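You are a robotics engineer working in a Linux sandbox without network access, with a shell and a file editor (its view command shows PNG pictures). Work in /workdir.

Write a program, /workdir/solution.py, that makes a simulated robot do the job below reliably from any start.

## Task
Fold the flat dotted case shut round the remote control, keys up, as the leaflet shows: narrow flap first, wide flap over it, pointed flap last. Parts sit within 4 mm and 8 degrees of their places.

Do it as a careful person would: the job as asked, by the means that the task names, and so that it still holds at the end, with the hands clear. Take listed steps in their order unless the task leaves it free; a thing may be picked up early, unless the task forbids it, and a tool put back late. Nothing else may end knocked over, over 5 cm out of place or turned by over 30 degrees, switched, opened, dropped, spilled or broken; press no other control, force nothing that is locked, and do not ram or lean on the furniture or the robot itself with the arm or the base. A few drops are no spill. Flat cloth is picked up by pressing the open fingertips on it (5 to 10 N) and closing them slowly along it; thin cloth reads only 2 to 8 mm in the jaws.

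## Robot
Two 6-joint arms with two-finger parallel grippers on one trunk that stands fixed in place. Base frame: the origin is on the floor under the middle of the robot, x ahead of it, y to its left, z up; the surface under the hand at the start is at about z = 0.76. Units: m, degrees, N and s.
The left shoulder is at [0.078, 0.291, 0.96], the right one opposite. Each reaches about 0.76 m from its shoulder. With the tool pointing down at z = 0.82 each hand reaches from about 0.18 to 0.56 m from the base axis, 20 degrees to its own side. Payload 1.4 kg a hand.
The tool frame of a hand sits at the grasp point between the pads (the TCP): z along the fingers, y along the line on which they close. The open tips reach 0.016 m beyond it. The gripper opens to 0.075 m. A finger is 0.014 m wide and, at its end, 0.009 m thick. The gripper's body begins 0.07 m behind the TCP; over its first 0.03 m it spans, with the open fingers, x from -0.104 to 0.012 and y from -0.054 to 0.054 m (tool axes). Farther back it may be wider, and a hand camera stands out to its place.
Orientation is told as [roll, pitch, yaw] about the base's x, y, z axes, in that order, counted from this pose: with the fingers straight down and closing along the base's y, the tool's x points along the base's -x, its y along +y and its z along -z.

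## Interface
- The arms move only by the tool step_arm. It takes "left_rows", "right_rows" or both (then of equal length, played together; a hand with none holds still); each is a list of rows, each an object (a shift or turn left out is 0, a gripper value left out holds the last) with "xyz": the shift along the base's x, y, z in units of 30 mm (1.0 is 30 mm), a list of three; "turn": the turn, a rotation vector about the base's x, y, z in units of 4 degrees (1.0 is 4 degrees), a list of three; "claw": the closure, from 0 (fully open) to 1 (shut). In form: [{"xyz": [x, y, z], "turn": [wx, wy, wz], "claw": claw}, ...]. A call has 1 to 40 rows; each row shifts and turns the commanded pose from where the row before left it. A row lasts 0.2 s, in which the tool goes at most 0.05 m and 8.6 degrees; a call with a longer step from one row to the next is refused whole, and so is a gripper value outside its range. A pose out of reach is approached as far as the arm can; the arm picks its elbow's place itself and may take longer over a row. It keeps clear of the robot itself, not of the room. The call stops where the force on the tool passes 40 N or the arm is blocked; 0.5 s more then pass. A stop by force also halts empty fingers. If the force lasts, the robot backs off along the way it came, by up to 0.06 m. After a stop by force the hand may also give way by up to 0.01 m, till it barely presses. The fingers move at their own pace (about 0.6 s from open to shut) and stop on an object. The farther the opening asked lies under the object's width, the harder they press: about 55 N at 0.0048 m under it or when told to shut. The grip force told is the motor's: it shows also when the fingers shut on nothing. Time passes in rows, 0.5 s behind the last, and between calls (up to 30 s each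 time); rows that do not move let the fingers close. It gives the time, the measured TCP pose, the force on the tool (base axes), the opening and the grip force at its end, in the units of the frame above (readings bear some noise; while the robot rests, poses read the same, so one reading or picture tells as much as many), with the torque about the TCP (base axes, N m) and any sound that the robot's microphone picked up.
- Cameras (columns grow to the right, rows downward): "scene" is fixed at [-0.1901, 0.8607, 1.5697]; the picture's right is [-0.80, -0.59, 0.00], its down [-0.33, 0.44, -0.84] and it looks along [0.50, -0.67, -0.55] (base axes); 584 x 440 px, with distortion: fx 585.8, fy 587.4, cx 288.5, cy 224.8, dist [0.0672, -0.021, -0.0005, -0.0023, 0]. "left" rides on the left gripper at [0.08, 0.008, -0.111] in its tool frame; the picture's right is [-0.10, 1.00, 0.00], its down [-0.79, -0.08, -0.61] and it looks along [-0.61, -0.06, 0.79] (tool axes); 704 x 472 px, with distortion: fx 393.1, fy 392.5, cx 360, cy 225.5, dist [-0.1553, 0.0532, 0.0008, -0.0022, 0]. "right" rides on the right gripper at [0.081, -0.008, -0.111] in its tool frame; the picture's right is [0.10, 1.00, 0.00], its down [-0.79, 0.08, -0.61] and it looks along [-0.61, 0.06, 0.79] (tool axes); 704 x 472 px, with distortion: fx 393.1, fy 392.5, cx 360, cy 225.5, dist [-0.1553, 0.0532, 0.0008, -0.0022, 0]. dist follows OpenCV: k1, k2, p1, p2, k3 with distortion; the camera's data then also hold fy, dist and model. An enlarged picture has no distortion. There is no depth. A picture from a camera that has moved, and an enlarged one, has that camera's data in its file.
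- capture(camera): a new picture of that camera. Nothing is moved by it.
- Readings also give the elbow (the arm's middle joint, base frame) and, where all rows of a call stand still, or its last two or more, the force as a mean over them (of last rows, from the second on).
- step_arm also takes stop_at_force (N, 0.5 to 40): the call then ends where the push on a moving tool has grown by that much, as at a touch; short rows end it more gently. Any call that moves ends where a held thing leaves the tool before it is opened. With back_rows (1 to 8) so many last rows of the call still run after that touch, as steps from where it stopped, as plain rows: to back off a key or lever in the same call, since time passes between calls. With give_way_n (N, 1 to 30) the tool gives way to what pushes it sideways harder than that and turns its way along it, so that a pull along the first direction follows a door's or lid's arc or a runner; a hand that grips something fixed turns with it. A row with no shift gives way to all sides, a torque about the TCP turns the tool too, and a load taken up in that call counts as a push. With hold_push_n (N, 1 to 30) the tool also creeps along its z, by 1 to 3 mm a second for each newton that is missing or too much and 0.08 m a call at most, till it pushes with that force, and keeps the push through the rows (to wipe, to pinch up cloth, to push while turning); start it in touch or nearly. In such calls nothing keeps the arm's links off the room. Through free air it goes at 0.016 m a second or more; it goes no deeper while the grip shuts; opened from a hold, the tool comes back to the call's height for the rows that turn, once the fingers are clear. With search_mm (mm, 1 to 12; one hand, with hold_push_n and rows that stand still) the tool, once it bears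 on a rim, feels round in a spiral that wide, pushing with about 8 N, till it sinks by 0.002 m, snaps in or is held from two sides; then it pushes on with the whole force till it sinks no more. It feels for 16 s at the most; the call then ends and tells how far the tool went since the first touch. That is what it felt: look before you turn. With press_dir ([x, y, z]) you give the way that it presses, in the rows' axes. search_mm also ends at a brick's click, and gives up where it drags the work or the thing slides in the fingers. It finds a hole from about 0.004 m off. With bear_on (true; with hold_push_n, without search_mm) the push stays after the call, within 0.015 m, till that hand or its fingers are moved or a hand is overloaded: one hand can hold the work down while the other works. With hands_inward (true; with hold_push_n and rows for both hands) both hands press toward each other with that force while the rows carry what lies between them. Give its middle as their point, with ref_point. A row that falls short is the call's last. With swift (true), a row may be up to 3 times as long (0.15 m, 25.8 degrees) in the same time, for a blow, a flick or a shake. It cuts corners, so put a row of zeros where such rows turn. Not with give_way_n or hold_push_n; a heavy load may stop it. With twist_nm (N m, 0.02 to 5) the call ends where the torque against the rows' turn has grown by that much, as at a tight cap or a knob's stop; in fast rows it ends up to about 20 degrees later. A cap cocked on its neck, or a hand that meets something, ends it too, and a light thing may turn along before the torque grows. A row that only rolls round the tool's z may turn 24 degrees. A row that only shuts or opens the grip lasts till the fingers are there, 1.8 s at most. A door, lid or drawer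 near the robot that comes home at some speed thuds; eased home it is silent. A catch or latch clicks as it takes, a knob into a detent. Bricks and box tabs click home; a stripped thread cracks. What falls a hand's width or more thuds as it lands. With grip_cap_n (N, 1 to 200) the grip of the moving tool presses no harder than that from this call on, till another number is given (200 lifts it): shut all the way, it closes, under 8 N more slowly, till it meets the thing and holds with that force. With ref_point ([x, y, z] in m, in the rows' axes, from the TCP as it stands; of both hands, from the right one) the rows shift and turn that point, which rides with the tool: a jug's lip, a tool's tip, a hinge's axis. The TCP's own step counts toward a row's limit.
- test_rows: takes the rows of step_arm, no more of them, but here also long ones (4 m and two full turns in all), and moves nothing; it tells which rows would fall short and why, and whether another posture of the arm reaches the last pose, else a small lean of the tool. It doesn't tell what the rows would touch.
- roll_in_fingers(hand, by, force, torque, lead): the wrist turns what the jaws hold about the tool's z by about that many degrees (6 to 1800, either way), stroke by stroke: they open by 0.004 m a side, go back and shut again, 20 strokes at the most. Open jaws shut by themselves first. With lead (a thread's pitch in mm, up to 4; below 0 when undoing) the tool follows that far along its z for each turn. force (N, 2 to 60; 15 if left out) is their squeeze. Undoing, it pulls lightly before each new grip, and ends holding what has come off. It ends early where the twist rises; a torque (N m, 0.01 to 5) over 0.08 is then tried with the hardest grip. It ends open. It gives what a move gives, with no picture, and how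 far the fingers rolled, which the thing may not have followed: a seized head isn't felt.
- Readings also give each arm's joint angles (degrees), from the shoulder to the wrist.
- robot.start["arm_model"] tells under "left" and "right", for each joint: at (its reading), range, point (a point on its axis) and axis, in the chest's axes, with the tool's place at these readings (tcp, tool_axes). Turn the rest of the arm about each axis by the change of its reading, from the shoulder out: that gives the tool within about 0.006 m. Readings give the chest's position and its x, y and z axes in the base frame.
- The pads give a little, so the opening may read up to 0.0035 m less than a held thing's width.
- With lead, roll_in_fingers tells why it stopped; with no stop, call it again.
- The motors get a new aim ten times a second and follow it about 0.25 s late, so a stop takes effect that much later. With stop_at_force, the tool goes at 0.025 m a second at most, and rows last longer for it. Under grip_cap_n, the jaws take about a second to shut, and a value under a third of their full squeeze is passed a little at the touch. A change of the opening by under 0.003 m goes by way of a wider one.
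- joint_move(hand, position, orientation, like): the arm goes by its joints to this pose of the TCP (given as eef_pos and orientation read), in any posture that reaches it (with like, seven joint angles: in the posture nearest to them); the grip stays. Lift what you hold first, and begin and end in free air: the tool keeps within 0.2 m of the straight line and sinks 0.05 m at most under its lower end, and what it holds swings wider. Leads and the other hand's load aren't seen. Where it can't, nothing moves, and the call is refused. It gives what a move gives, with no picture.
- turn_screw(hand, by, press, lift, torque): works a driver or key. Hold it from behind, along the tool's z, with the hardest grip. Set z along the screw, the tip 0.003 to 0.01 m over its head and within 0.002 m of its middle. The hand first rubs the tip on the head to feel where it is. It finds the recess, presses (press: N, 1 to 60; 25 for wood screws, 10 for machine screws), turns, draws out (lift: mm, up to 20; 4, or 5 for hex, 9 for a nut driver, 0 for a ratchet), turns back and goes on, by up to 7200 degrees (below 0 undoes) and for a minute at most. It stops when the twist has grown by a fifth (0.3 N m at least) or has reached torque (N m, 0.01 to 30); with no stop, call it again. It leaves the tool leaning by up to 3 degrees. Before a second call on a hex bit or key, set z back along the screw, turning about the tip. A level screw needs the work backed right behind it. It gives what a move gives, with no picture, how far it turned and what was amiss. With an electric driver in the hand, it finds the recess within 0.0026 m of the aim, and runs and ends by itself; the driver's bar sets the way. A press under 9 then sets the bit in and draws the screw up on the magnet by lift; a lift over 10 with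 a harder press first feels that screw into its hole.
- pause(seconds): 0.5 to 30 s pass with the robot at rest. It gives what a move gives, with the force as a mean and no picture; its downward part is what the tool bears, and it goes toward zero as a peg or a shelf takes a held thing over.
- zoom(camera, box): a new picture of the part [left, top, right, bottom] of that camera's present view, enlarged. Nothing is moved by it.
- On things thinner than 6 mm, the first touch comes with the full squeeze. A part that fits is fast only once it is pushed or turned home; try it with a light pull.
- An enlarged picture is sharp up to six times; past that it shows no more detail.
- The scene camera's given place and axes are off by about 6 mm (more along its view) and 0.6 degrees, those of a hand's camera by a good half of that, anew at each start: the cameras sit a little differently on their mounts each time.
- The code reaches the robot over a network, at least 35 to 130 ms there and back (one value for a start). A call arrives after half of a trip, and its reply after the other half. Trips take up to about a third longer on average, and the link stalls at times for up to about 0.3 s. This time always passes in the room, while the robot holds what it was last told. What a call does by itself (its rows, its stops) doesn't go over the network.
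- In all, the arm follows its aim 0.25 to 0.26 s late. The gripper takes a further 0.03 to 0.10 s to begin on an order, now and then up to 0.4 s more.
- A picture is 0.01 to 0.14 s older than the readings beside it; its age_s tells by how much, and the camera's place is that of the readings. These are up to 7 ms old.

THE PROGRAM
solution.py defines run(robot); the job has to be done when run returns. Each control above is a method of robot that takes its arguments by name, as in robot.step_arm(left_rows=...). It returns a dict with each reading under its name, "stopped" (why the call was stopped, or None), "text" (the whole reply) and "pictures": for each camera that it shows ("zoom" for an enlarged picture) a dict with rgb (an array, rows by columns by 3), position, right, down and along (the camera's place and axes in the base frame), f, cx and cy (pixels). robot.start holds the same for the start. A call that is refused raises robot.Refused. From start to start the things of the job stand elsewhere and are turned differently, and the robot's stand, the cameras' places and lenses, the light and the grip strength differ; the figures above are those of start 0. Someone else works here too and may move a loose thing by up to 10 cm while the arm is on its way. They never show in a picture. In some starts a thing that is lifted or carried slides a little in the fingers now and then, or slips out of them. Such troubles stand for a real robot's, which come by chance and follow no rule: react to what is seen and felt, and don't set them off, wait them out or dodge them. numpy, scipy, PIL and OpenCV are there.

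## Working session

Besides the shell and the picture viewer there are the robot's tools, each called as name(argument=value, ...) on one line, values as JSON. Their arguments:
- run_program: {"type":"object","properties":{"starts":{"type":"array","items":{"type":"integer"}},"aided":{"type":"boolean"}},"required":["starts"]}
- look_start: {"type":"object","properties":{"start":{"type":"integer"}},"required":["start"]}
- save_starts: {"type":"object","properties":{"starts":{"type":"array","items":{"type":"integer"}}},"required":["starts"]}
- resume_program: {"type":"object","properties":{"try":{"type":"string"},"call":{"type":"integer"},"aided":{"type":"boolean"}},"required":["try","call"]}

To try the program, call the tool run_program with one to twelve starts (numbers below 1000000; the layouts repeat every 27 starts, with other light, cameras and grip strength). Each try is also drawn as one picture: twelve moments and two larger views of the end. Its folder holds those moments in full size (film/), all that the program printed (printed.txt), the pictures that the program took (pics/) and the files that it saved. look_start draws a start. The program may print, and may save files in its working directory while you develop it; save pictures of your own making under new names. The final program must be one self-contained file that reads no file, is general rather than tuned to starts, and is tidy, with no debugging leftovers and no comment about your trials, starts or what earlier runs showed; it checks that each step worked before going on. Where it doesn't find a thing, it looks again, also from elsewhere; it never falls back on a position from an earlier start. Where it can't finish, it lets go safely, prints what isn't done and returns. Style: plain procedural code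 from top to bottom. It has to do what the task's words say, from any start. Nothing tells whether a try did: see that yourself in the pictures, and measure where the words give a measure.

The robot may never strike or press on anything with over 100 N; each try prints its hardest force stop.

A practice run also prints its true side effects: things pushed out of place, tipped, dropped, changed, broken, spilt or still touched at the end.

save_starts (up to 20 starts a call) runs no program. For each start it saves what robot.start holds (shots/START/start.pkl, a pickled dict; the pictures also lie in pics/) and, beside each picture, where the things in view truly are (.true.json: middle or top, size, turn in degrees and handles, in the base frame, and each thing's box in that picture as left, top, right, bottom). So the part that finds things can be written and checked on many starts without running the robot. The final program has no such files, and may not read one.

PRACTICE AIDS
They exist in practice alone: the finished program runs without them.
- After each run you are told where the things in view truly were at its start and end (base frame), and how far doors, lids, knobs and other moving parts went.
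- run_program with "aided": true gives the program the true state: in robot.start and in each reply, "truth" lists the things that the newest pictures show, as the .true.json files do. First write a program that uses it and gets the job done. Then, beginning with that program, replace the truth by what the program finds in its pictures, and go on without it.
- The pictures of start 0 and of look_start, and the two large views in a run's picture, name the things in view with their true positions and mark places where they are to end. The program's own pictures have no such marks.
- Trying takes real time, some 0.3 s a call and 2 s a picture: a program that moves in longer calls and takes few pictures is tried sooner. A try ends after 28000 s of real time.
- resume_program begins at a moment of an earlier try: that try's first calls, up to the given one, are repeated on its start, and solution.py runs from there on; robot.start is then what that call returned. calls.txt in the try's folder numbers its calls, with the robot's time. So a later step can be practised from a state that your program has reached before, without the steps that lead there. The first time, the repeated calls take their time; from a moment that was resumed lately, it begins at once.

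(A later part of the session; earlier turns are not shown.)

View /tmp/m.png

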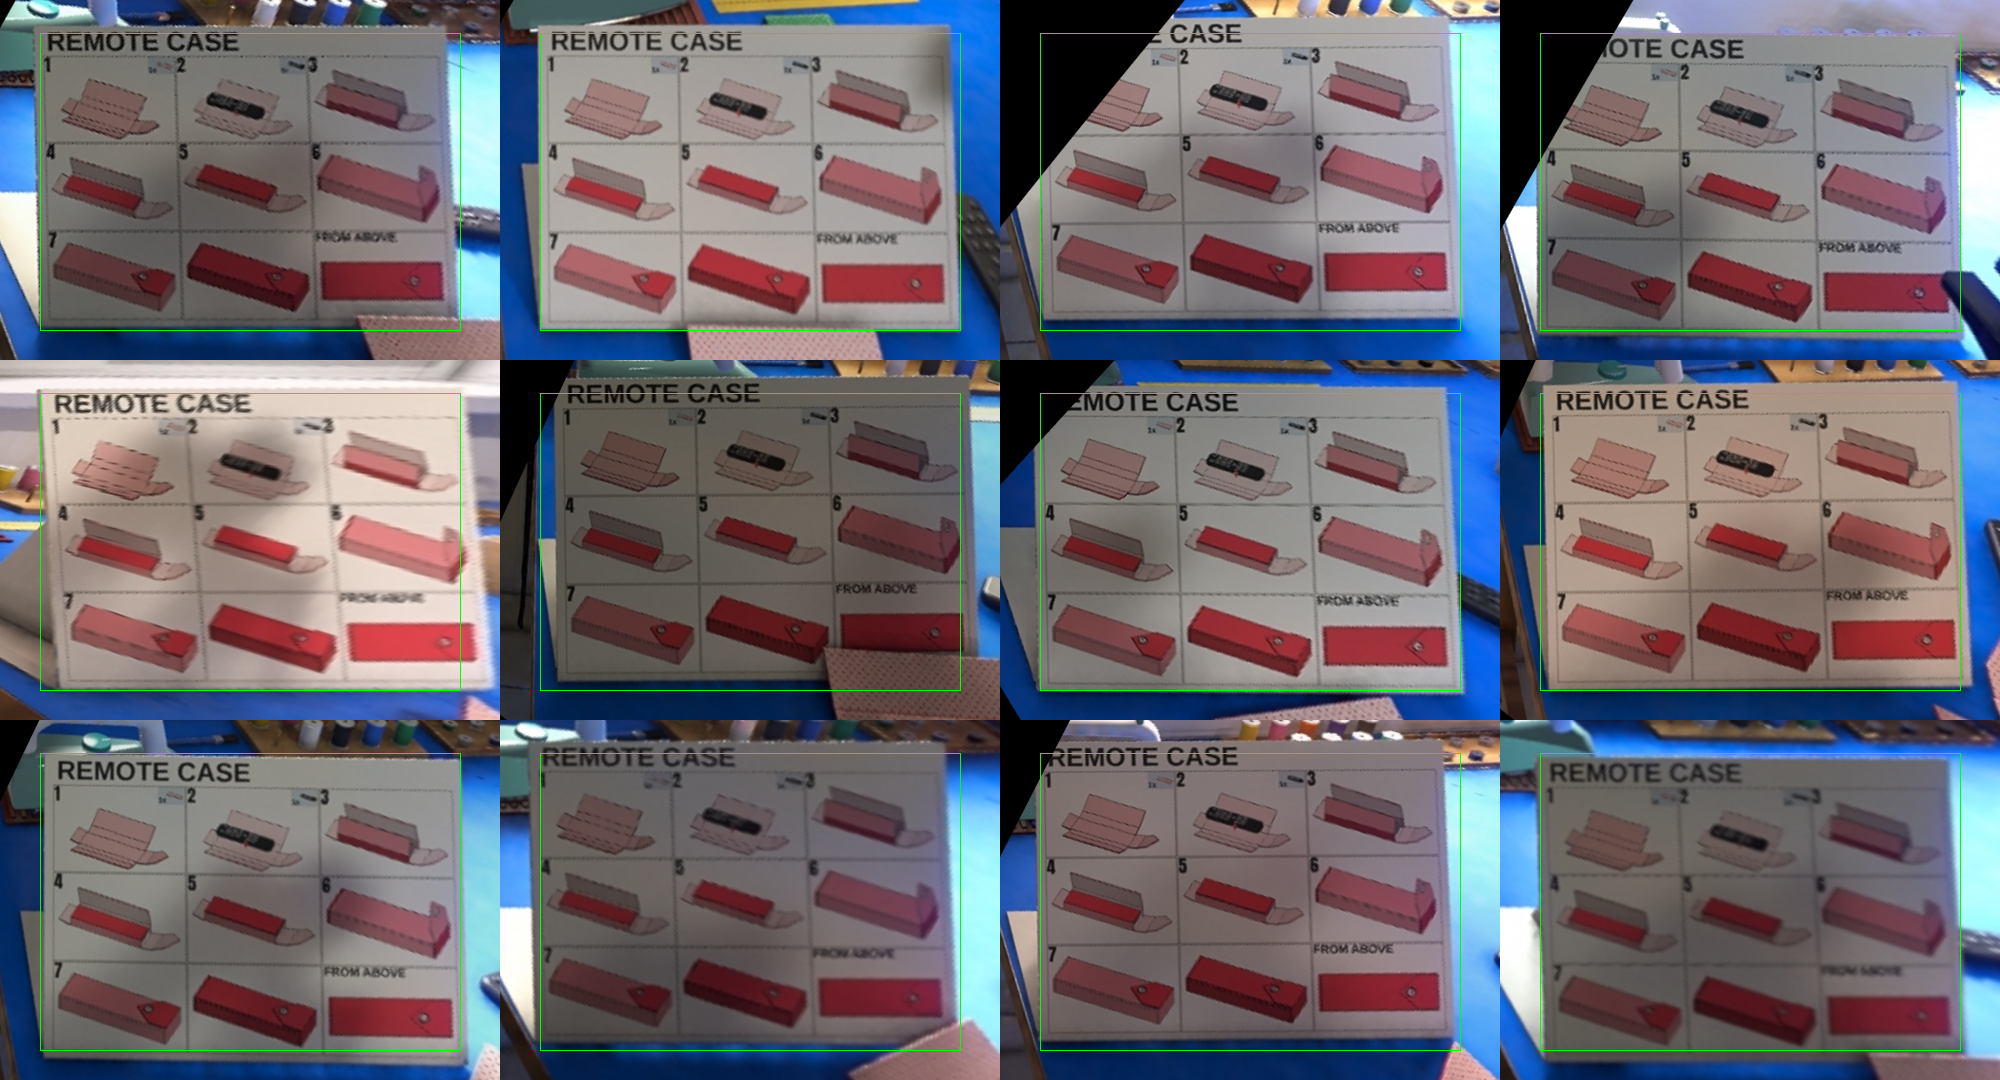

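```bash
cd /workdir; ls; wc -l src/* dev/*.py; cat src/p1_model.py
```

```text
dev
pics
runs
shots
solution.py
src
start0
   241 src/p1_model.py
   264 src/p2_vision.py
   121 src/p3_motion.py
   160 src/p4_plan.py
   166 src/p5_steps.py
     2 src/p6_main.py
   954 dev/all.py
     4 dev/build.py
    23 dev/data.py
    58 dev/exp.py
    48 dev/hook.py
    29 dev/ld.py
   131 dev/lib.py
    17 dev/mont.py
    10 dev/t1.py
    24 dev/t10.py
    10 dev/t11.py
     7 dev/t12.py
    14 dev/t13.py
    43 dev/t2.py
    23 dev/t3.py
    13 dev/t4.py
     6 dev/t5.py
    54 dev/t6.py
     9 dev/t7.py
    25 dev/t8.py
    17 dev/t9.py
    17 dev/table.py
    17 dev/top.py
   245 dev/vis.py
  2752 total
"""Fold the flat dotted case shut round the remote control.

The case, the remote and the leaflet are modelled as solids and fitted to the edges in the pictures. The same fit
learns how far the arms and cameras are off. Every fold is planned from the fitted state and looked at afterwards.
Lengths are in metres and angles in degrees.
"""
from itertools import product
from types import SimpleNamespace

import cv2
import numpy as np
from numpy.linalg import norm
from scipy.spatial import ConvexHull
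from scipy.spatial.transform import Rotation

st = SimpleNamespace()


class Trouble(Exception):
    pass


# ---------------------------------------------------------------- geometry

X, Y, UP = np.eye(3)
DOWNWARD = np.diag([-1.0, 1.0, -1.0])
TABLE_Z = 0.76


def spin(vector):
    return cv2.Rodrigues(np.radians(np.asarray(vector, float)))[0]


def spin_between(start, end):
    return np.degrees(Rotation.from_matrix(end @ start.T).as_rotvec())


def euler(angles):
    return spin(UP * angles[2]) @ spin(Y * angles[1]) @ spin(X * angles[0])


def euler_of(R):
    return Rotation.from_matrix(R).as_euler("xyz", degrees=True)


def wrap(angle):
    return (angle + 180) % 360 - 180


def heading(vector):
    return np.degrees(np.arctan2(vector[1], vector[0]))


def ray_at(outward, elevation):
    return outward * np.cos(np.radians(elevation)) + UP * np.sin(np.radians(elevation))


# ---------------------------------------------------------------- the arms

SIDE = {"left": 1, "right": -1}
JOINT_LOW = np.array([-148, -88, 14, -88, 2, -118.0])
JOINT_HIGH = np.array([173, 118, 175, 88, 178, 118.0])
JOINT_AT = np.array([[0.06, 0, 0.919], [0.08, 0, 0.96], [0.08, 0, 1.224], [0.02, 0, 1.469], [0.02, 0, 1.543],
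                     [0.02, 0, 1.543]])
JOINT_PLAY = np.array([0.27, 0.75, 0.52, 0.36, 0.24, 0.38])
TIP = 0.016
MAX_OPENING = 0.075


def chain(hand, q):
    """Tool position and axes, and each joint's point and axis."""
    s = SIDE[hand]
    R, shift, points, axes = np.eye(3), np.zeros(3), [], []
    for at, axis, angle in zip(JOINT_AT + Y * 0.3 * s, (-s * UP, Y, Y, Y, -s * X, Y), q):
        points.append(R @ at + shift)
        axes.append(R @ axis)
        R = R @ spin(axis * angle)
        shift = points[-1] - R @ at
    return R @ [0.064, 0.1337 * s, 1.543] + shift, R @ spin(X * 90 * s), np.array(points), np.array(axes)


def forward(hand, q):
    return chain(hand, q)[:2]


def inverse(hand, p, R):
    s = SIDE[hand]
    wrist = p - R @ [0.044, 0, 0.1663] - [0.06, 0.3 * s, 0.96]
    azimuth = np.arctan2(wrist[1], wrist[0])
    out = np.array([np.cos(azimuth), np.sin(azimuth), 0])
    pitch = np.arctan2(R[:, 2] @ out, R[2, 2]) % (2 * np.pi)
    r, h = wrist @ out - 0.02 - 0.074 * np.sin(pitch), wrist[2] - 0.074 * np.cos(pitch)
    upper, fore = 0.264, 0.25224
    cosine = (r * r + h * h - upper ** 2 - fore ** 2) / (2 * upper * fore)
    if abs(cosine) > 1:
        return None
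    shoulder = np.arctan2(r, h) - np.arctan2(fore * np.sqrt(1 - cosine ** 2), upper + fore * cosine)
    elbow = np.arccos(cosine) + np.radians(13.76)
    ahead = np.cos(pitch) * out - np.sin(pitch) * UP
    lean = np.pi / 2 + s * np.arcsin(R[1, 2] * out[0] - R[0, 2] * out[1])
    roll = -s * np.arctan2(ahead @ -R[:, 1], ahead @ R[:, 0])
    return np.degrees([-s * azimuth, shoulder, elbow, pitch - shoulder - elbow, lean, roll])


def weight_torques(hand, q):
    p, R, points, axes = chain(hand, q)
    masses = [(1.2, (points[1] + points[2]) / 2, 2), (1.0, (points[2] + points[3]) / 2, 3), (0.45, points[3], 4),
              (0.4, points[4], 5), (0.7, p - R @ [0.044, 0, 0.1], 6)]
    return sum(9.81 * mass * (np.arange(6) < carried) * ((at - points)[:, 0] * axes[:, 1] - (at - points)[:, 1] * axes[:, 0])
               for mass, at, carried in masses)


# ---------------------------------------------------------------- what is estimated

CASE, CREASES, REMOTE, LEAFLET, JITTER = (np.arange(*r) for r in ((0, 6), (6, 13), (13, 19), (19, 25), (25, 31)))
MOUNT = {"left": np.arange(31, 37), "right": np.arange(37, 43), "scene": np.arange(43, 49)}
OFFSET = {"left": np.arange(49, 55), "right": np.arange(55, 61)}
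SAG = {"left": np.arange(61, 67), "right": np.arange(67, 73)}
POSE_STEP = [1e-4] * 3 + [0.03] * 3
STEP = np.array(POSE_STEP + [0.03] * 7 + POSE_STEP * 6 + [0.03] * 24)
PLANAR = [0, 1, 5]


def assume(indices, values, spreads):
    """Forget what was known of these quantities and start from the given values."""
    st.x[indices] = values
    st.P[indices, :] = st.P[:, indices] = 0
    st.P[indices, indices] = np.square(spreads)


def doubt(indices, spreads):
    st.P[indices, indices] += np.square(spreads)


def spread(indices):
    return np.sqrt(st.P[indices, indices])


def assume_on_table(thing, place, yaw, metres, degrees):
    assume(thing, [place[0], place[1], TABLE_Z, 0, 0, yaw], [metres, metres, 0.0002, 0.1, 0.05, degrees])


def joint_error(hand, q, x):
    return x[OFFSET[hand]] + x[SAG[hand]] * weight_torques(hand, q)


def pose_of(thing):
    return st.x[thing[:3]], euler(st.x[thing[3:]])


# ---------------------------------------------------------------- the things as solids

TABLE, PINK, RED, BLACK, PAPER = range(5)
(BASE, NARROW_SIDE, NARROW_FLAP, WIDE_SIDE, WIDE_FLAP, SHORT_END, HEAD_END, POINTED_FLAP,
 REMOTE_BODY, LEAFLET_BODY) = range(10)
PANELS = list(range(8))
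NAME = ["base", "narrow side", "narrow flap", "wide side", "wide flap", "short end", "head end", "pointed flap"]
SKIN = 0.0014
HINGE_Z = 0.0017
LENGTH = [0, 0.0234, 0.044, 0.0273, 0.0548, 0.0283, 0.0313, 0.062]
HALF_WIDTH = [0, 0.0908, 0.0908, 0.0908, 0.0908, 0.0287, 0.0287, 0.027]
HINGE = {NARROW_SIDE: (BASE, -90, 0.027), NARROW_FLAP: (NARROW_SIDE, 0, LENGTH[NARROW_SIDE]),
         WIDE_SIDE: (BASE, 90, 0.027), WIDE_FLAP: (WIDE_SIDE, 0, LENGTH[WIDE_SIDE]),
         SHORT_END: (BASE, 180, 0.093), HEAD_END: (BASE, 0, 0.093), POINTED_FLAP: (HEAD_END, 0, LENGTH[HEAD_END])}


def solid(rings, spacing=0.008):
    """The convex hull of some outlines, with points along those outlines."""
    rings = np.array(rings, float)
    points, ways = [], []
    for ring in rings:
        for a, b in zip(ring, np.roll(ring, -1, 0)):
            n = max(1, round(norm(b - a) / spacing))
            points += [a + (b - a) * (i + 0.5) / n for i in range(n)]
            ways += [(b - a) / n] * n
    planes = np.unique(ConvexHull(rings.reshape(-1, 3)).equations.round(6), axis=0)
    return SimpleNamespace(planes=planes, points=np.array(points), ways=np.array(ways))


def sheet(outline):
    return solid([[(a, b, z) for a, b in outline] for z in (-SKIN, SKIN)])


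def rectangle(start, end, half):
    return [(start, -half), (end, -half), (end, half), (start, half)]


def remote_ring(inset, z, corner=0.013):
    return [np.array([a * (0.0875 - corner), b * (0.023 - corner), z]) + spin(UP * (90 * k + t))[:, 0] * (corner - inset)
            for k, (a, b) in enumerate([(1, 1), (-1, 1), (-1, -1), (1, -1)]) for t in (0, 30, 60, 90)]


def on_leaflet(across, up):
    return Y * across + ray_at(X, 117) * up


SOLIDS = ([sheet(rectangle(-0.093, 0.093, 0.027))]
          + [sheet(rectangle(0, LENGTH[i], HALF_WIDTH[i])) for i in range(1, 7)]
          + [sheet([(0, -0.027), (0.03, -0.027), (LENGTH[POINTED_FLAP], 0), (0.03, 0.027), (0, 0.027)]),
             solid([remote_ring(0.003, 0), remote_ring(0, 0.004), remote_ring(0, 0.011), remote_ring(0.003, 0.015)]),
             solid([[on_leaflet(a, b) - X * depth for a, b in ((-0.21, 0), (0.21, 0), (0.21, 0.297), (-0.21, 0.297))]
                    for depth in (0, 0.003)], 0.02)])


def crease(panel):
    return CREASES[panel - 1]


def frames(x):
    """Axes and origin of each solid. A panel's x runs away from its crease and its z out of its inner face."""
    R = euler(x[CASE[3:]])
    poses = [(R, x[CASE[:3]] + R[:, 2] * HINGE_Z)]
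    for panel, (parent, turn, reach) in HINGE.items():
        R, origin = poses[parent]
        R = R @ spin(UP * turn)
        poses.append((R @ spin(-Y * x[crease(panel)]), origin + R[:, 0] * reach))
    return poses + [(euler(x[thing[3:]]), x[thing[:3]]) for thing in (REMOTE, LEAFLET)]


def placed(poses, owner, local):
    R, origin = np.array([pose[0] for pose in poses]), np.array([pose[1] for pose in poses])
    return np.einsum("nij,nj->ni", R[owner], local) + origin[owner]


def cast(eye, rays, poses, parts):
    """What each ray meets first: its colour, its distance and the solid."""
    colour, depth, owner = np.full(len(rays), TABLE), np.full(len(rays), 9.0), np.full(len(rays), -1)
    for part in parts:
        R, origin = poses[part]
        planes = SOLIDS[part].planes
        slope = rays @ R @ planes[:, :3].T
        t = -(planes[:, :3] @ ((eye - origin) @ R) + planes[:, 3]) / np.where(slope == 0, 1e-9, slope)
        enter = np.where(slope < 0, t, -9)
        near = enter.max(1)
        hit = (near < np.where(slope >= 0, t, 9).min(1)) & (near < depth) & (near > 0)
        inner = planes[enter[hit].argmax(1), 2] > 0.9
        colour[hit] = {REMOTE_BODY: BLACK, LEAFLET_BODY: PAPER}.get(part, np.where(inner, PINK, RED))
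        depth[hit], owner[hit] = near[hit], part
    return colour, depth, owner
```

```bash
cd /workdir; cat src/p2_vision.py; cat /tmp/a.py
```

```text
# ---------------------------------------------------------------- pictures

SHADE = np.array([[10, 80, 190], [215, 180, 175], [165, 35, 45], [45, 45, 45], [190, 190, 190.0]])
CONTRAST = np.zeros((5, 5, 3))
for (one, two), weights in {(TABLE, PINK): (1, 0, -1), (TABLE, RED): (1, 0, -1), (TABLE, BLACK): (1, 0, -1),
                              (TABLE, PAPER): (1, 0, -1), (PINK, RED): (1, -1.25, 0), (BLACK, PINK): (1, 0, 0),
                              (BLACK, RED): (1, -1, 0)}.items():
    CONTRAST[one, two], CONTRAST[two, one] = weights, -np.array(weights)

FINGER_HULLS = [[(0.007, 0, 0.016), (-0.009, 0, 0.016), (0.007, 0.003, 0.016), (-0.009, 0.003, 0.016),
                 (0.008, 0, -0.014), (-0.03, 0, -0.014), (0.008, 0.007, -0.014), (-0.03, 0.007, -0.014)],
                [(0.008, 0, -0.014), (-0.03, 0, -0.014), (0.008, 0.007, -0.014), (-0.03, 0.007, -0.014),
                 (0.009, 0, -0.066), (-0.085, 0, -0.066), (0.009, 0.029, -0.066), (-0.085, 0.029, -0.066)]]
FINGER_EDGES = [((4.9, 2.74, 16), (7, 6.32, -13.9), 14), ((7, 6.32, -13.9), (7, 21.4, -50), 14),
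                ((-52.7, 0, -50), (-26.7, 0, -10), 10), ((-26.7, 0, -10), (-7.5, 0, 16), 8),
                ((-7.5, 0, 16), (4.9, 0, 16), 5), ((4.9, 0, 16), (4.9, 2.74, 16), 1)]


def camera_pose(pic, x):
    """Where the camera truly was, by the estimate x."""
    R = pic.axes @ spin(x[MOUNT[pic.name][3:]])
    eye = pic.eye + pic.axes @ x[MOUNT[pic.name][:3]]
    if pic.name in SIDE:
        p, tool = forward(pic.name, pic.q + x[OFFSET[pic.name]] + x[SAG[pic.name]] * pic.torques)
        turn = tool @ pic.tool[1].T
        eye, R = p + turn @ (eye - pic.tool[0]), turn @ R
    return eye + x[JITTER[:3]], R @ spin(x[JITTER[3:]])


def project(pic, camera, points):
    local = (points - camera[0]) @ camera[1]
    a, b = (local[:, :2] / np.maximum(local[:, 2:], 0.01)).clip(-1.6, 1.6).T
    k1, k2, p1, p2, k3 = pic.dist
    r = a * a + b * b
    gain = 1 + r * (k1 + r * (k2 + r * k3))
    return np.c_[a * gain + 2 * p1 * a * b + p2 * (r + 2 * a * a), b * gain + p1 * (r + 2 * b * b) + 2 * p2 * a * b] * pic.f + pic.c


def sample(image, uv):
    flat = uv.reshape(len(uv), -1, 2).astype(np.float32)
    values = cv2.remap(image, flat[..., 0], flat[..., 1], cv2.INTER_LINEAR)
    return values.reshape(uv.shape[:-1] + image.shape[2:])


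def in_view(pic, uv):
    return sample(pic.clear, uv) > 0.99


def fixed_camera(pic, x):
    """The camera's pose in the frame of its hand."""
    p, R = pic.tool
    return (pic.eye + pic.axes @ x[MOUNT[pic.name][:3]] - p) @ R, R.T @ pic.axes @ spin(x[MOUNT[pic.name][3:]])


def blank_fingers(pic):
    hulls = [(np.array(hull) + Y * pic.opening / 2) * [1, s, 1] for hull in FINGER_HULLS for s in (1, -1)]
    hulls.append(np.array(list(product((0.012, -0.1), (-0.056, 0.056), (-0.058, -0.085)))))
    mask = np.zeros(pic.rgb.shape[:2], np.uint8)
    for hull in hulls:
        cv2.fillConvexPoly(mask, cv2.convexHull(project(pic, fixed_camera(pic, st.x), hull).astype(np.int32)), 1)
    grow = 2 * int(4 + 4000 * spread(MOUNT[pic.name][0])) + 1
    pic.clear[cv2.dilate(mask, np.ones((grow, grow), np.uint8)) > 0] = 0


def soft(value):
    return 0.5 + 0.5 * np.tanh(value)


def picture_from(name, data, reply):
    pic = SimpleNamespace(name=name, eye=np.array(data["position"]), dist=data.get("dist", np.zeros(5)),
                          axes=np.array([data["right"], data["down"], data["along"]]).T,
                          f=np.array([data["f"], data.get("fy", data["f"])]), c=np.array([data["cx"], data["cy"]]),
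                          rgb=cv2.GaussianBlur(data["rgb"].astype(np.float32), (0, 0), 0.7))
    pic.clear = np.zeros(pic.rgb.shape[:2], np.float32)
    pic.clear[4:-4, 4:-4] = 1
    r, g, b = cv2.GaussianBlur(pic.rgb, (0, 0), 1.0).transpose(2, 0, 1)
    pic.blue = soft(((b - r) / (b + r + 20) - 0.25) / 0.12)
    pic.red = soft(((r - g) / (r + g + 20) - 0.3) / 0.08) * soft(((r - b) / (r + b + 20) - 0.1) / 0.08)
    pic.light = np.maximum(pic.blue, np.clip(r / 170, 0, 1))
    if name in SIDE:
        pic.q = read_joints(name, reply)
        pic.tool, pic.torques = forward(name, pic.q), weight_torques(name, pic.q)
        pic.opening = reply[name + "_grip_width"]
        blank_fingers(pic)
    assume(JITTER, 0, [0.0005] * 3 + [0.12] * 3)
    return pic


def read_joints(hand, reply):
    q = inverse(hand, np.array(reply[hand + "_eef_pos"]), euler(reply[hand + "_orientation"]) @ DOWNWARD)
    return np.delete(reply[hand + "_joint angles"], 2) if q is None else q


def edge_points(pic, x, parts):
    """The points on the outlines of these solids at which the picture should show an edge or a crease line."""
    poses, camera = frames(x), camera_pose(pic, x)
    owner = np.concatenate([np.full(len(SOLIDS[part].points), part) for part in parts])
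    local, way = np.vstack([SOLIDS[part].points for part in parts]), np.vstack([SOLIDS[part].ways for part in parts])
    line = (owner > BASE) & (owner <= POINTED_FLAP) & (local[:, 0] == 0) & (local[:, 2] > 0)
    local[line, 0] = SKIN * np.tan(np.radians(x[crease(owner[line])]) / 2)
    points = placed(poses, owner, local)
    tangent = placed(poses, owner, local + way) - points
    distance = norm(points - camera[0], axis=1)
    ray = (points - camera[0]) / distance[:, None]
    aside = np.cross(ray, tangent)
    aside /= norm(aside, axis=1)[:, None] * pic.f[0]
    colour, depth, _ = cast(camera[0], np.vstack([ray + aside * k for k in (-3.5, -0.6, 0.6, 3.5)]), poses, st.present)
    far, near, near_other, far_other = colour.reshape(4, -1)
    weights = CONTRAST[far, far_other]
    step = ((SHADE[near_other] - SHADE[near]) * weights).sum(1) > 0.5 * ((SHADE[far_other] - SHADE[far]) * weights).sum(1)
    step &= ~line
    line &= (far == PINK) & (far_other == PINK)
    weights[line] = CONTRAST[PINK, RED]
    uv = project(pic, camera, points)
    along = project(pic, camera, points + tangent / 2) - project(pic, camera, points - tangent / 2)
    normal = along[:, ::-1] * [-1, 1] / (norm(along, axis=1)[:, None] + 1e-9)
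    normal *= np.sign(((project(pic, camera, points + aside * distance[:, None]) - uv) * normal).sum(1))[:, None]
    keep = (step | line) & (depth.reshape(4, -1)[1:3].min(0) > distance - 0.003)
    keep &= (ray @ camera[1][:, 2] > 0.55) & in_view(pic, uv)
    return SimpleNamespace(owner=owner[keep], local=local[keep], uv=uv[keep], along=along[keep], normal=normal[keep],
                           weights=weights[keep], line=line[keep])


def best_offsets(score, liking):
    """For each row the place of the best peak, counted from the middle, and its liking."""
    k = liking[:, 1:-1].argmax(1) + 1
    rows = np.arange(len(k))
    before, top, after = score[rows, k - 1], score[rows, k], score[rows, k + 1]
    fine = np.clip((after - before) / (2 * (2 * top - before - after) + 1e-6), -0.5, 0.5)
    return k - score.shape[1] // 2 + fine, liking[rows, k] * (top >= before) * (top >= after)


def find_edges(pic, edges, reach):
    offsets = np.arange(-reach - 3, reach + 4)
    grid = (edges.uv[:, None, None] + offsets[None, :, None, None] * edges.normal[:, None, None]
            + np.linspace(-0.5, 0.5, 9)[None, None, :, None] * edges.along[:, None, None])
    rgb = sample(pic.rgb, grid)
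    value = (rgb * edges.weights[:, None, None]).sum(3)
    level = rgb.max(3).mean(2)
    rise = np.median(value[:, 4:-2] - value[:, 2:-4], axis=2)
    ridge = np.sort(value[:, 3:-3] - (value[:, :-6] + value[:, 6:]) / 2, axis=2)[:, :, 2]
    score = np.where(edges.line[:, None], ridge, rise) * in_view(pic, grid[:, 3:-3, 4])
    level = np.maximum(level[:, :-6], level[:, 6:]) + 15
    shift, strength = best_offsets(score, score / level * np.exp(-0.5 * (offsets[3:-3] / reach) ** 2))
    return shift, strength > 0.04


def solve(x, across, shift, found, reach, active):
    """One robust step that joins the measured edge shifts with what is already known."""
    root = np.linalg.cholesky(st.P)
    J = np.array([across(x + STEP * (np.arange(len(x)) == k)) / STEP[k] for k in active]).T @ root[active]
    prior, d = np.linalg.solve(root, x - st.x), np.zeros(len(x))
    for scale in np.array([1, 0.5, 0.3, 0.2, 0.2]) * (reach + 1):
        w = found / (1 + ((shift - J @ d) / scale) ** 2) ** 2 / (0.7 + 0.15 * reach) ** 2
        H = J.T @ (J * w[:, None]) + np.eye(len(x))
        d = np.linalg.solve(H, J.T @ (w * shift) - prior)
    P = root @ np.linalg.solve(H, root.T)
    return x + root @ d, (P + P.T) / 2, found & (abs(shift - J @ d) < 1.5)


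def fit(pic, parts, x, reaches=(16, 10, 6, 4, 3)):
    """Fit these solids to the picture, beginning at x. Nothing is adopted yet."""
    active = np.r_[CASE, CREASES, REMOTE, LEAFLET, JITTER, MOUNT[pic.name]]
    if pic.name in SIDE:
        active = np.r_[active, OFFSET[pic.name], SAG[pic.name]]
    for reach in reaches:
        edges = edge_points(pic, x, parts)
        if len(edges.uv) < 10:
            return SimpleNamespace(x=st.x, P=st.P, share=0.0, seen=np.zeros(10), met=np.zeros(10))
        x, P, met = solve(x, lambda y: ((project(pic, camera_pose(pic, y), placed(frames(y), edges.owner, edges.local))
                                         - edges.uv) * edges.normal).sum(1), *find_edges(pic, edges, reach), reach, active)
        x[CREASES] = x[CREASES].clip(-3, 108)
    return SimpleNamespace(x=x, P=P, share=met.mean(), edges=edges, hits=met, seen=np.bincount(edges.owner, minlength=10),
                           met=np.bincount(edges.owner[met], minlength=10))


def fit_fingers(pic):
    """Learn from the outline of the open fingers how the hand's camera sits."""
    spans = [(np.array(a) / 1000 + Y * pic.opening / 2, np.subtract(b, a) / 1000 / n, i, s)
             for a, b, n in FINGER_EDGES for i in range(n) for s in (1, -1)]
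    points = np.array([(a + way * (i + 0.5)) * [1, s, 1] for a, way, i, s in spans])
    ways = np.array([way * [1, s, 1] * s for _, way, _, s in spans])
    mount, bright = MOUNT[pic.name], pic.rgb.max(2)

    def outline(x):
        camera = fixed_camera(pic, x)
        uv = project(pic, camera, points)
        along = project(pic, camera, points + ways / 10) - uv
        return uv, along[:, ::-1] * [1, -1] / norm(along, axis=1)[:, None]

    def contrast(x):
        uv, normal = outline(x)
        return np.tanh((sample(bright, uv + 2 * normal) - sample(bright, uv - 2 * normal)) / 25).sum()

    tries = [st.x.copy() for _ in range(13 * 13 * 7)]
    for x, offset in zip(tries, product(np.linspace(-3, 3, 13), np.linspace(-3, 3, 13), np.linspace(-3, 3, 7))):
        x[mount[:3]] += spread(mount[:3]) * offset
    x = max(tries, key=contrast)
    for reach in (5, 4, 3, 3):
        uv, normal = outline(x)
        values = sample(bright, uv[:, None] + np.arange(-reach - 1, reach + 2)[None, :, None] * normal[:, None])
        shift, strength = best_offsets(*[values[:, 2:] - values[:, :-2]] * 2)
        x, P, met = solve(x, lambda y: ((outline(y)[0] - uv) * normal).sum(1), shift, strength > 12, reach, mount)
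    if met.mean() > 0.7:
        st.x, st.P = x, P
    return met.mean() > 0.7


def sweep(pic, layers, centre, radius, yaws, cell):
    """The best few places and yaws on the table for a set of marks, each layer being a picture and its points."""
    camera = camera_pose(pic, st.x)
    n = int(radius / cell) + 1
    pad = int(max(norm(points[:, :2], axis=1).max() for _, points in layers) / cell) + 2
    axis = np.arange(-n - pad, n + pad + 1) * cell
    ground = np.dstack(np.meshgrid(axis + centre[0], axis + centre[1], [TABLE_Z], indexing="ij")).reshape(-1, 3)
    total = np.zeros((len(yaws), 2 * n + 1, 2 * n + 1), np.float32)
    for image, points in layers:
        levels = np.round(points[:, 2] / 0.005).astype(int)
        for level in set(levels):
            uv = project(pic, camera, ground + UP * level * 0.005).reshape(len(axis), -1, 2)
            flat = sample(image * pic.clear, uv) / len(points)
            for k, yaw in enumerate(yaws):
                for i, j in np.round(points[levels == level] @ spin(UP * yaw).T / cell).astype(int)[:, :2] + pad:
                    total[k] += flat[i:i + 2 * n + 1, j:j + 2 * n + 1]
    found, m = [], int(0.025 / cell)
    for _ in range(4):
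        k, i, j = np.unravel_index(total.argmax(), total.shape)
        found.append((total[k, i, j], np.array(centre[:2]) + np.array([i - n, j - n]) * cell, yaws[k]))
        total[abs(wrap(yaws - yaws[k])) < 25, max(0, i - m):i + m + 1, max(0, j - m):j + m + 1] = -9
    return found


def case_layers(pic):
    """Marks just inside the case's outline, which should not be blue, and just outside, which should."""
    x = st.x.copy()
    x[CASE] = 0
    poses, inner, outer = frames(x), [], []
    for panel in PANELS:
        half = len(SOLIDS[panel].points) // 2
        points, ways = SOLIDS[panel].points[:half] * [1, 1, 0], SOLIDS[panel].ways[:half]
        out = np.cross(ways, UP) / norm(ways, axis=1)[:, None]
        inner.append(placed(poses, np.full(half, panel), points - out * 0.006))
        outer.append(placed(poses, np.full(half, panel), points + out * 0.009))
    inner, outer = np.vstack(inner), np.vstack(outer)
    for a, b in product((-0.005, 0.005), repeat=2):
        outer = outer[cast(UP * 3, outer + [a, b, -3], poses, PANELS)[0] == TABLE]
    return [(1 - 2 * pic.blue, inner[::2]), (2 * pic.blue - 1, outer)]


def remote_layers(pic):
    """Marks on the remote, which should be dark, and round it, which should be blue or light."""
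    rows = np.linspace(-0.07, 0.07, 9)
    return [(1 - 2 * pic.light, np.array(remote_ring(0.007, 0.014) + list(product(rows, (-0.015, 0, 0.015), [0.014])))),
            (2 * pic.light - 1, np.array(remote_ring(-0.014, 0.005) + list(product(rows, (-0.037, 0.037), [0.005]))))]


def leaflet_layers(pic):
    """Marks on the leaflet's red drawings, on its blank paper, and on the table before it."""
    bars = [((-0.18, 0.143), (-0.11, 0.121)), ((-0.045, 0.155), (0.023, 0.136)), ((-0.05, 0.072), (0.05, 0.042)),
            ((0.08, 0.047), (0.185, 0.047))]
    across = np.linspace(-0.195, 0.195, 14)
    return [(2 * pic.red - 1, np.array([on_leaflet(*point) for bar in bars for point in np.linspace(*bar, 8)])),
            (1 - 2 * (pic.red + pic.blue), np.array([on_leaflet(a, b) for a in across for b in (0.01, 0.1, 0.185)])),
            (pic.blue - 0.5, np.array([(0.012, a, 0) for a in across]))]
exec(open('/workdir/dev/ld.py').read())
import time
ims=[]; found={}
for n in range(40):
    t0=time.time(); pic=shot(n); tr=pic.truth; x0=data.true_x(tr); out=f'{n:2d}'
    im=pic.raw[...,::-1].copy(); st.present=[]
    for thing,layers,parts,c,rad,yaws,cell in ((LEAFLET,leaflet_layers,[LEAFLET_BODY],(0.6,0.1),0.3,np.arange(90,271,3),0.008),(CASE,case_layers,PANELS,(0.45,0.05),0.3,np.arange(0,360,6),0.007),(REMOTE,remote_layers,[REMOTE_BODY],(0.52,-0.12),0.3,np.arange(0,180,6),0.006)):
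        rs=[]; st.present+=parts
        for sc,pl,yaw in sweep(pic,layers(pic),c,rad,yaws,cell):
            assume_on_table(thing,pl,yaw,0.02,5); r=fit(pic,parts,st.x,(8,6,4,3)); r.sc=sc; rs.append(r)
        r=rs[0] if thing is LEAFLET else max(rs,key=lambda r:r.share*r.met.sum()); k=rs.index(r); st.x,st.P=r.x,r.P
        t=(np.r_[x0[:2],x0[5]] if thing is CASE else np.r_[tr['remote control']['centre'][:2],tr['remote control']['yaw']+90] if thing is REMOTE and 'remote control' in tr else None)
        e='' if t is None else f'err {(r.x[thing[:2]]-t[:2])*1000} {wrap(r.x[thing[5]]-t[2]) if thing is CASE else (r.x[thing[5]]-t[2]+90)%180-90:.0f}'
        out+=f' | k{k} sc {r.sc:.2f}/{rs[1].sc:.2f} sh {r.share:.2f} n{r.met.sum():.0f} {e}'
    wire(pic,st.x,st.present,im); ims.append(im); found[n]=st.x.copy()
    print(out,f'{time.time()-t0:.1f}s')
pickle.dump(found,open('dev/found.pkl','wb'))
cv2.imwrite('/tmp/m.png',mont(ims[:20],5,400,list(range(20))))
```

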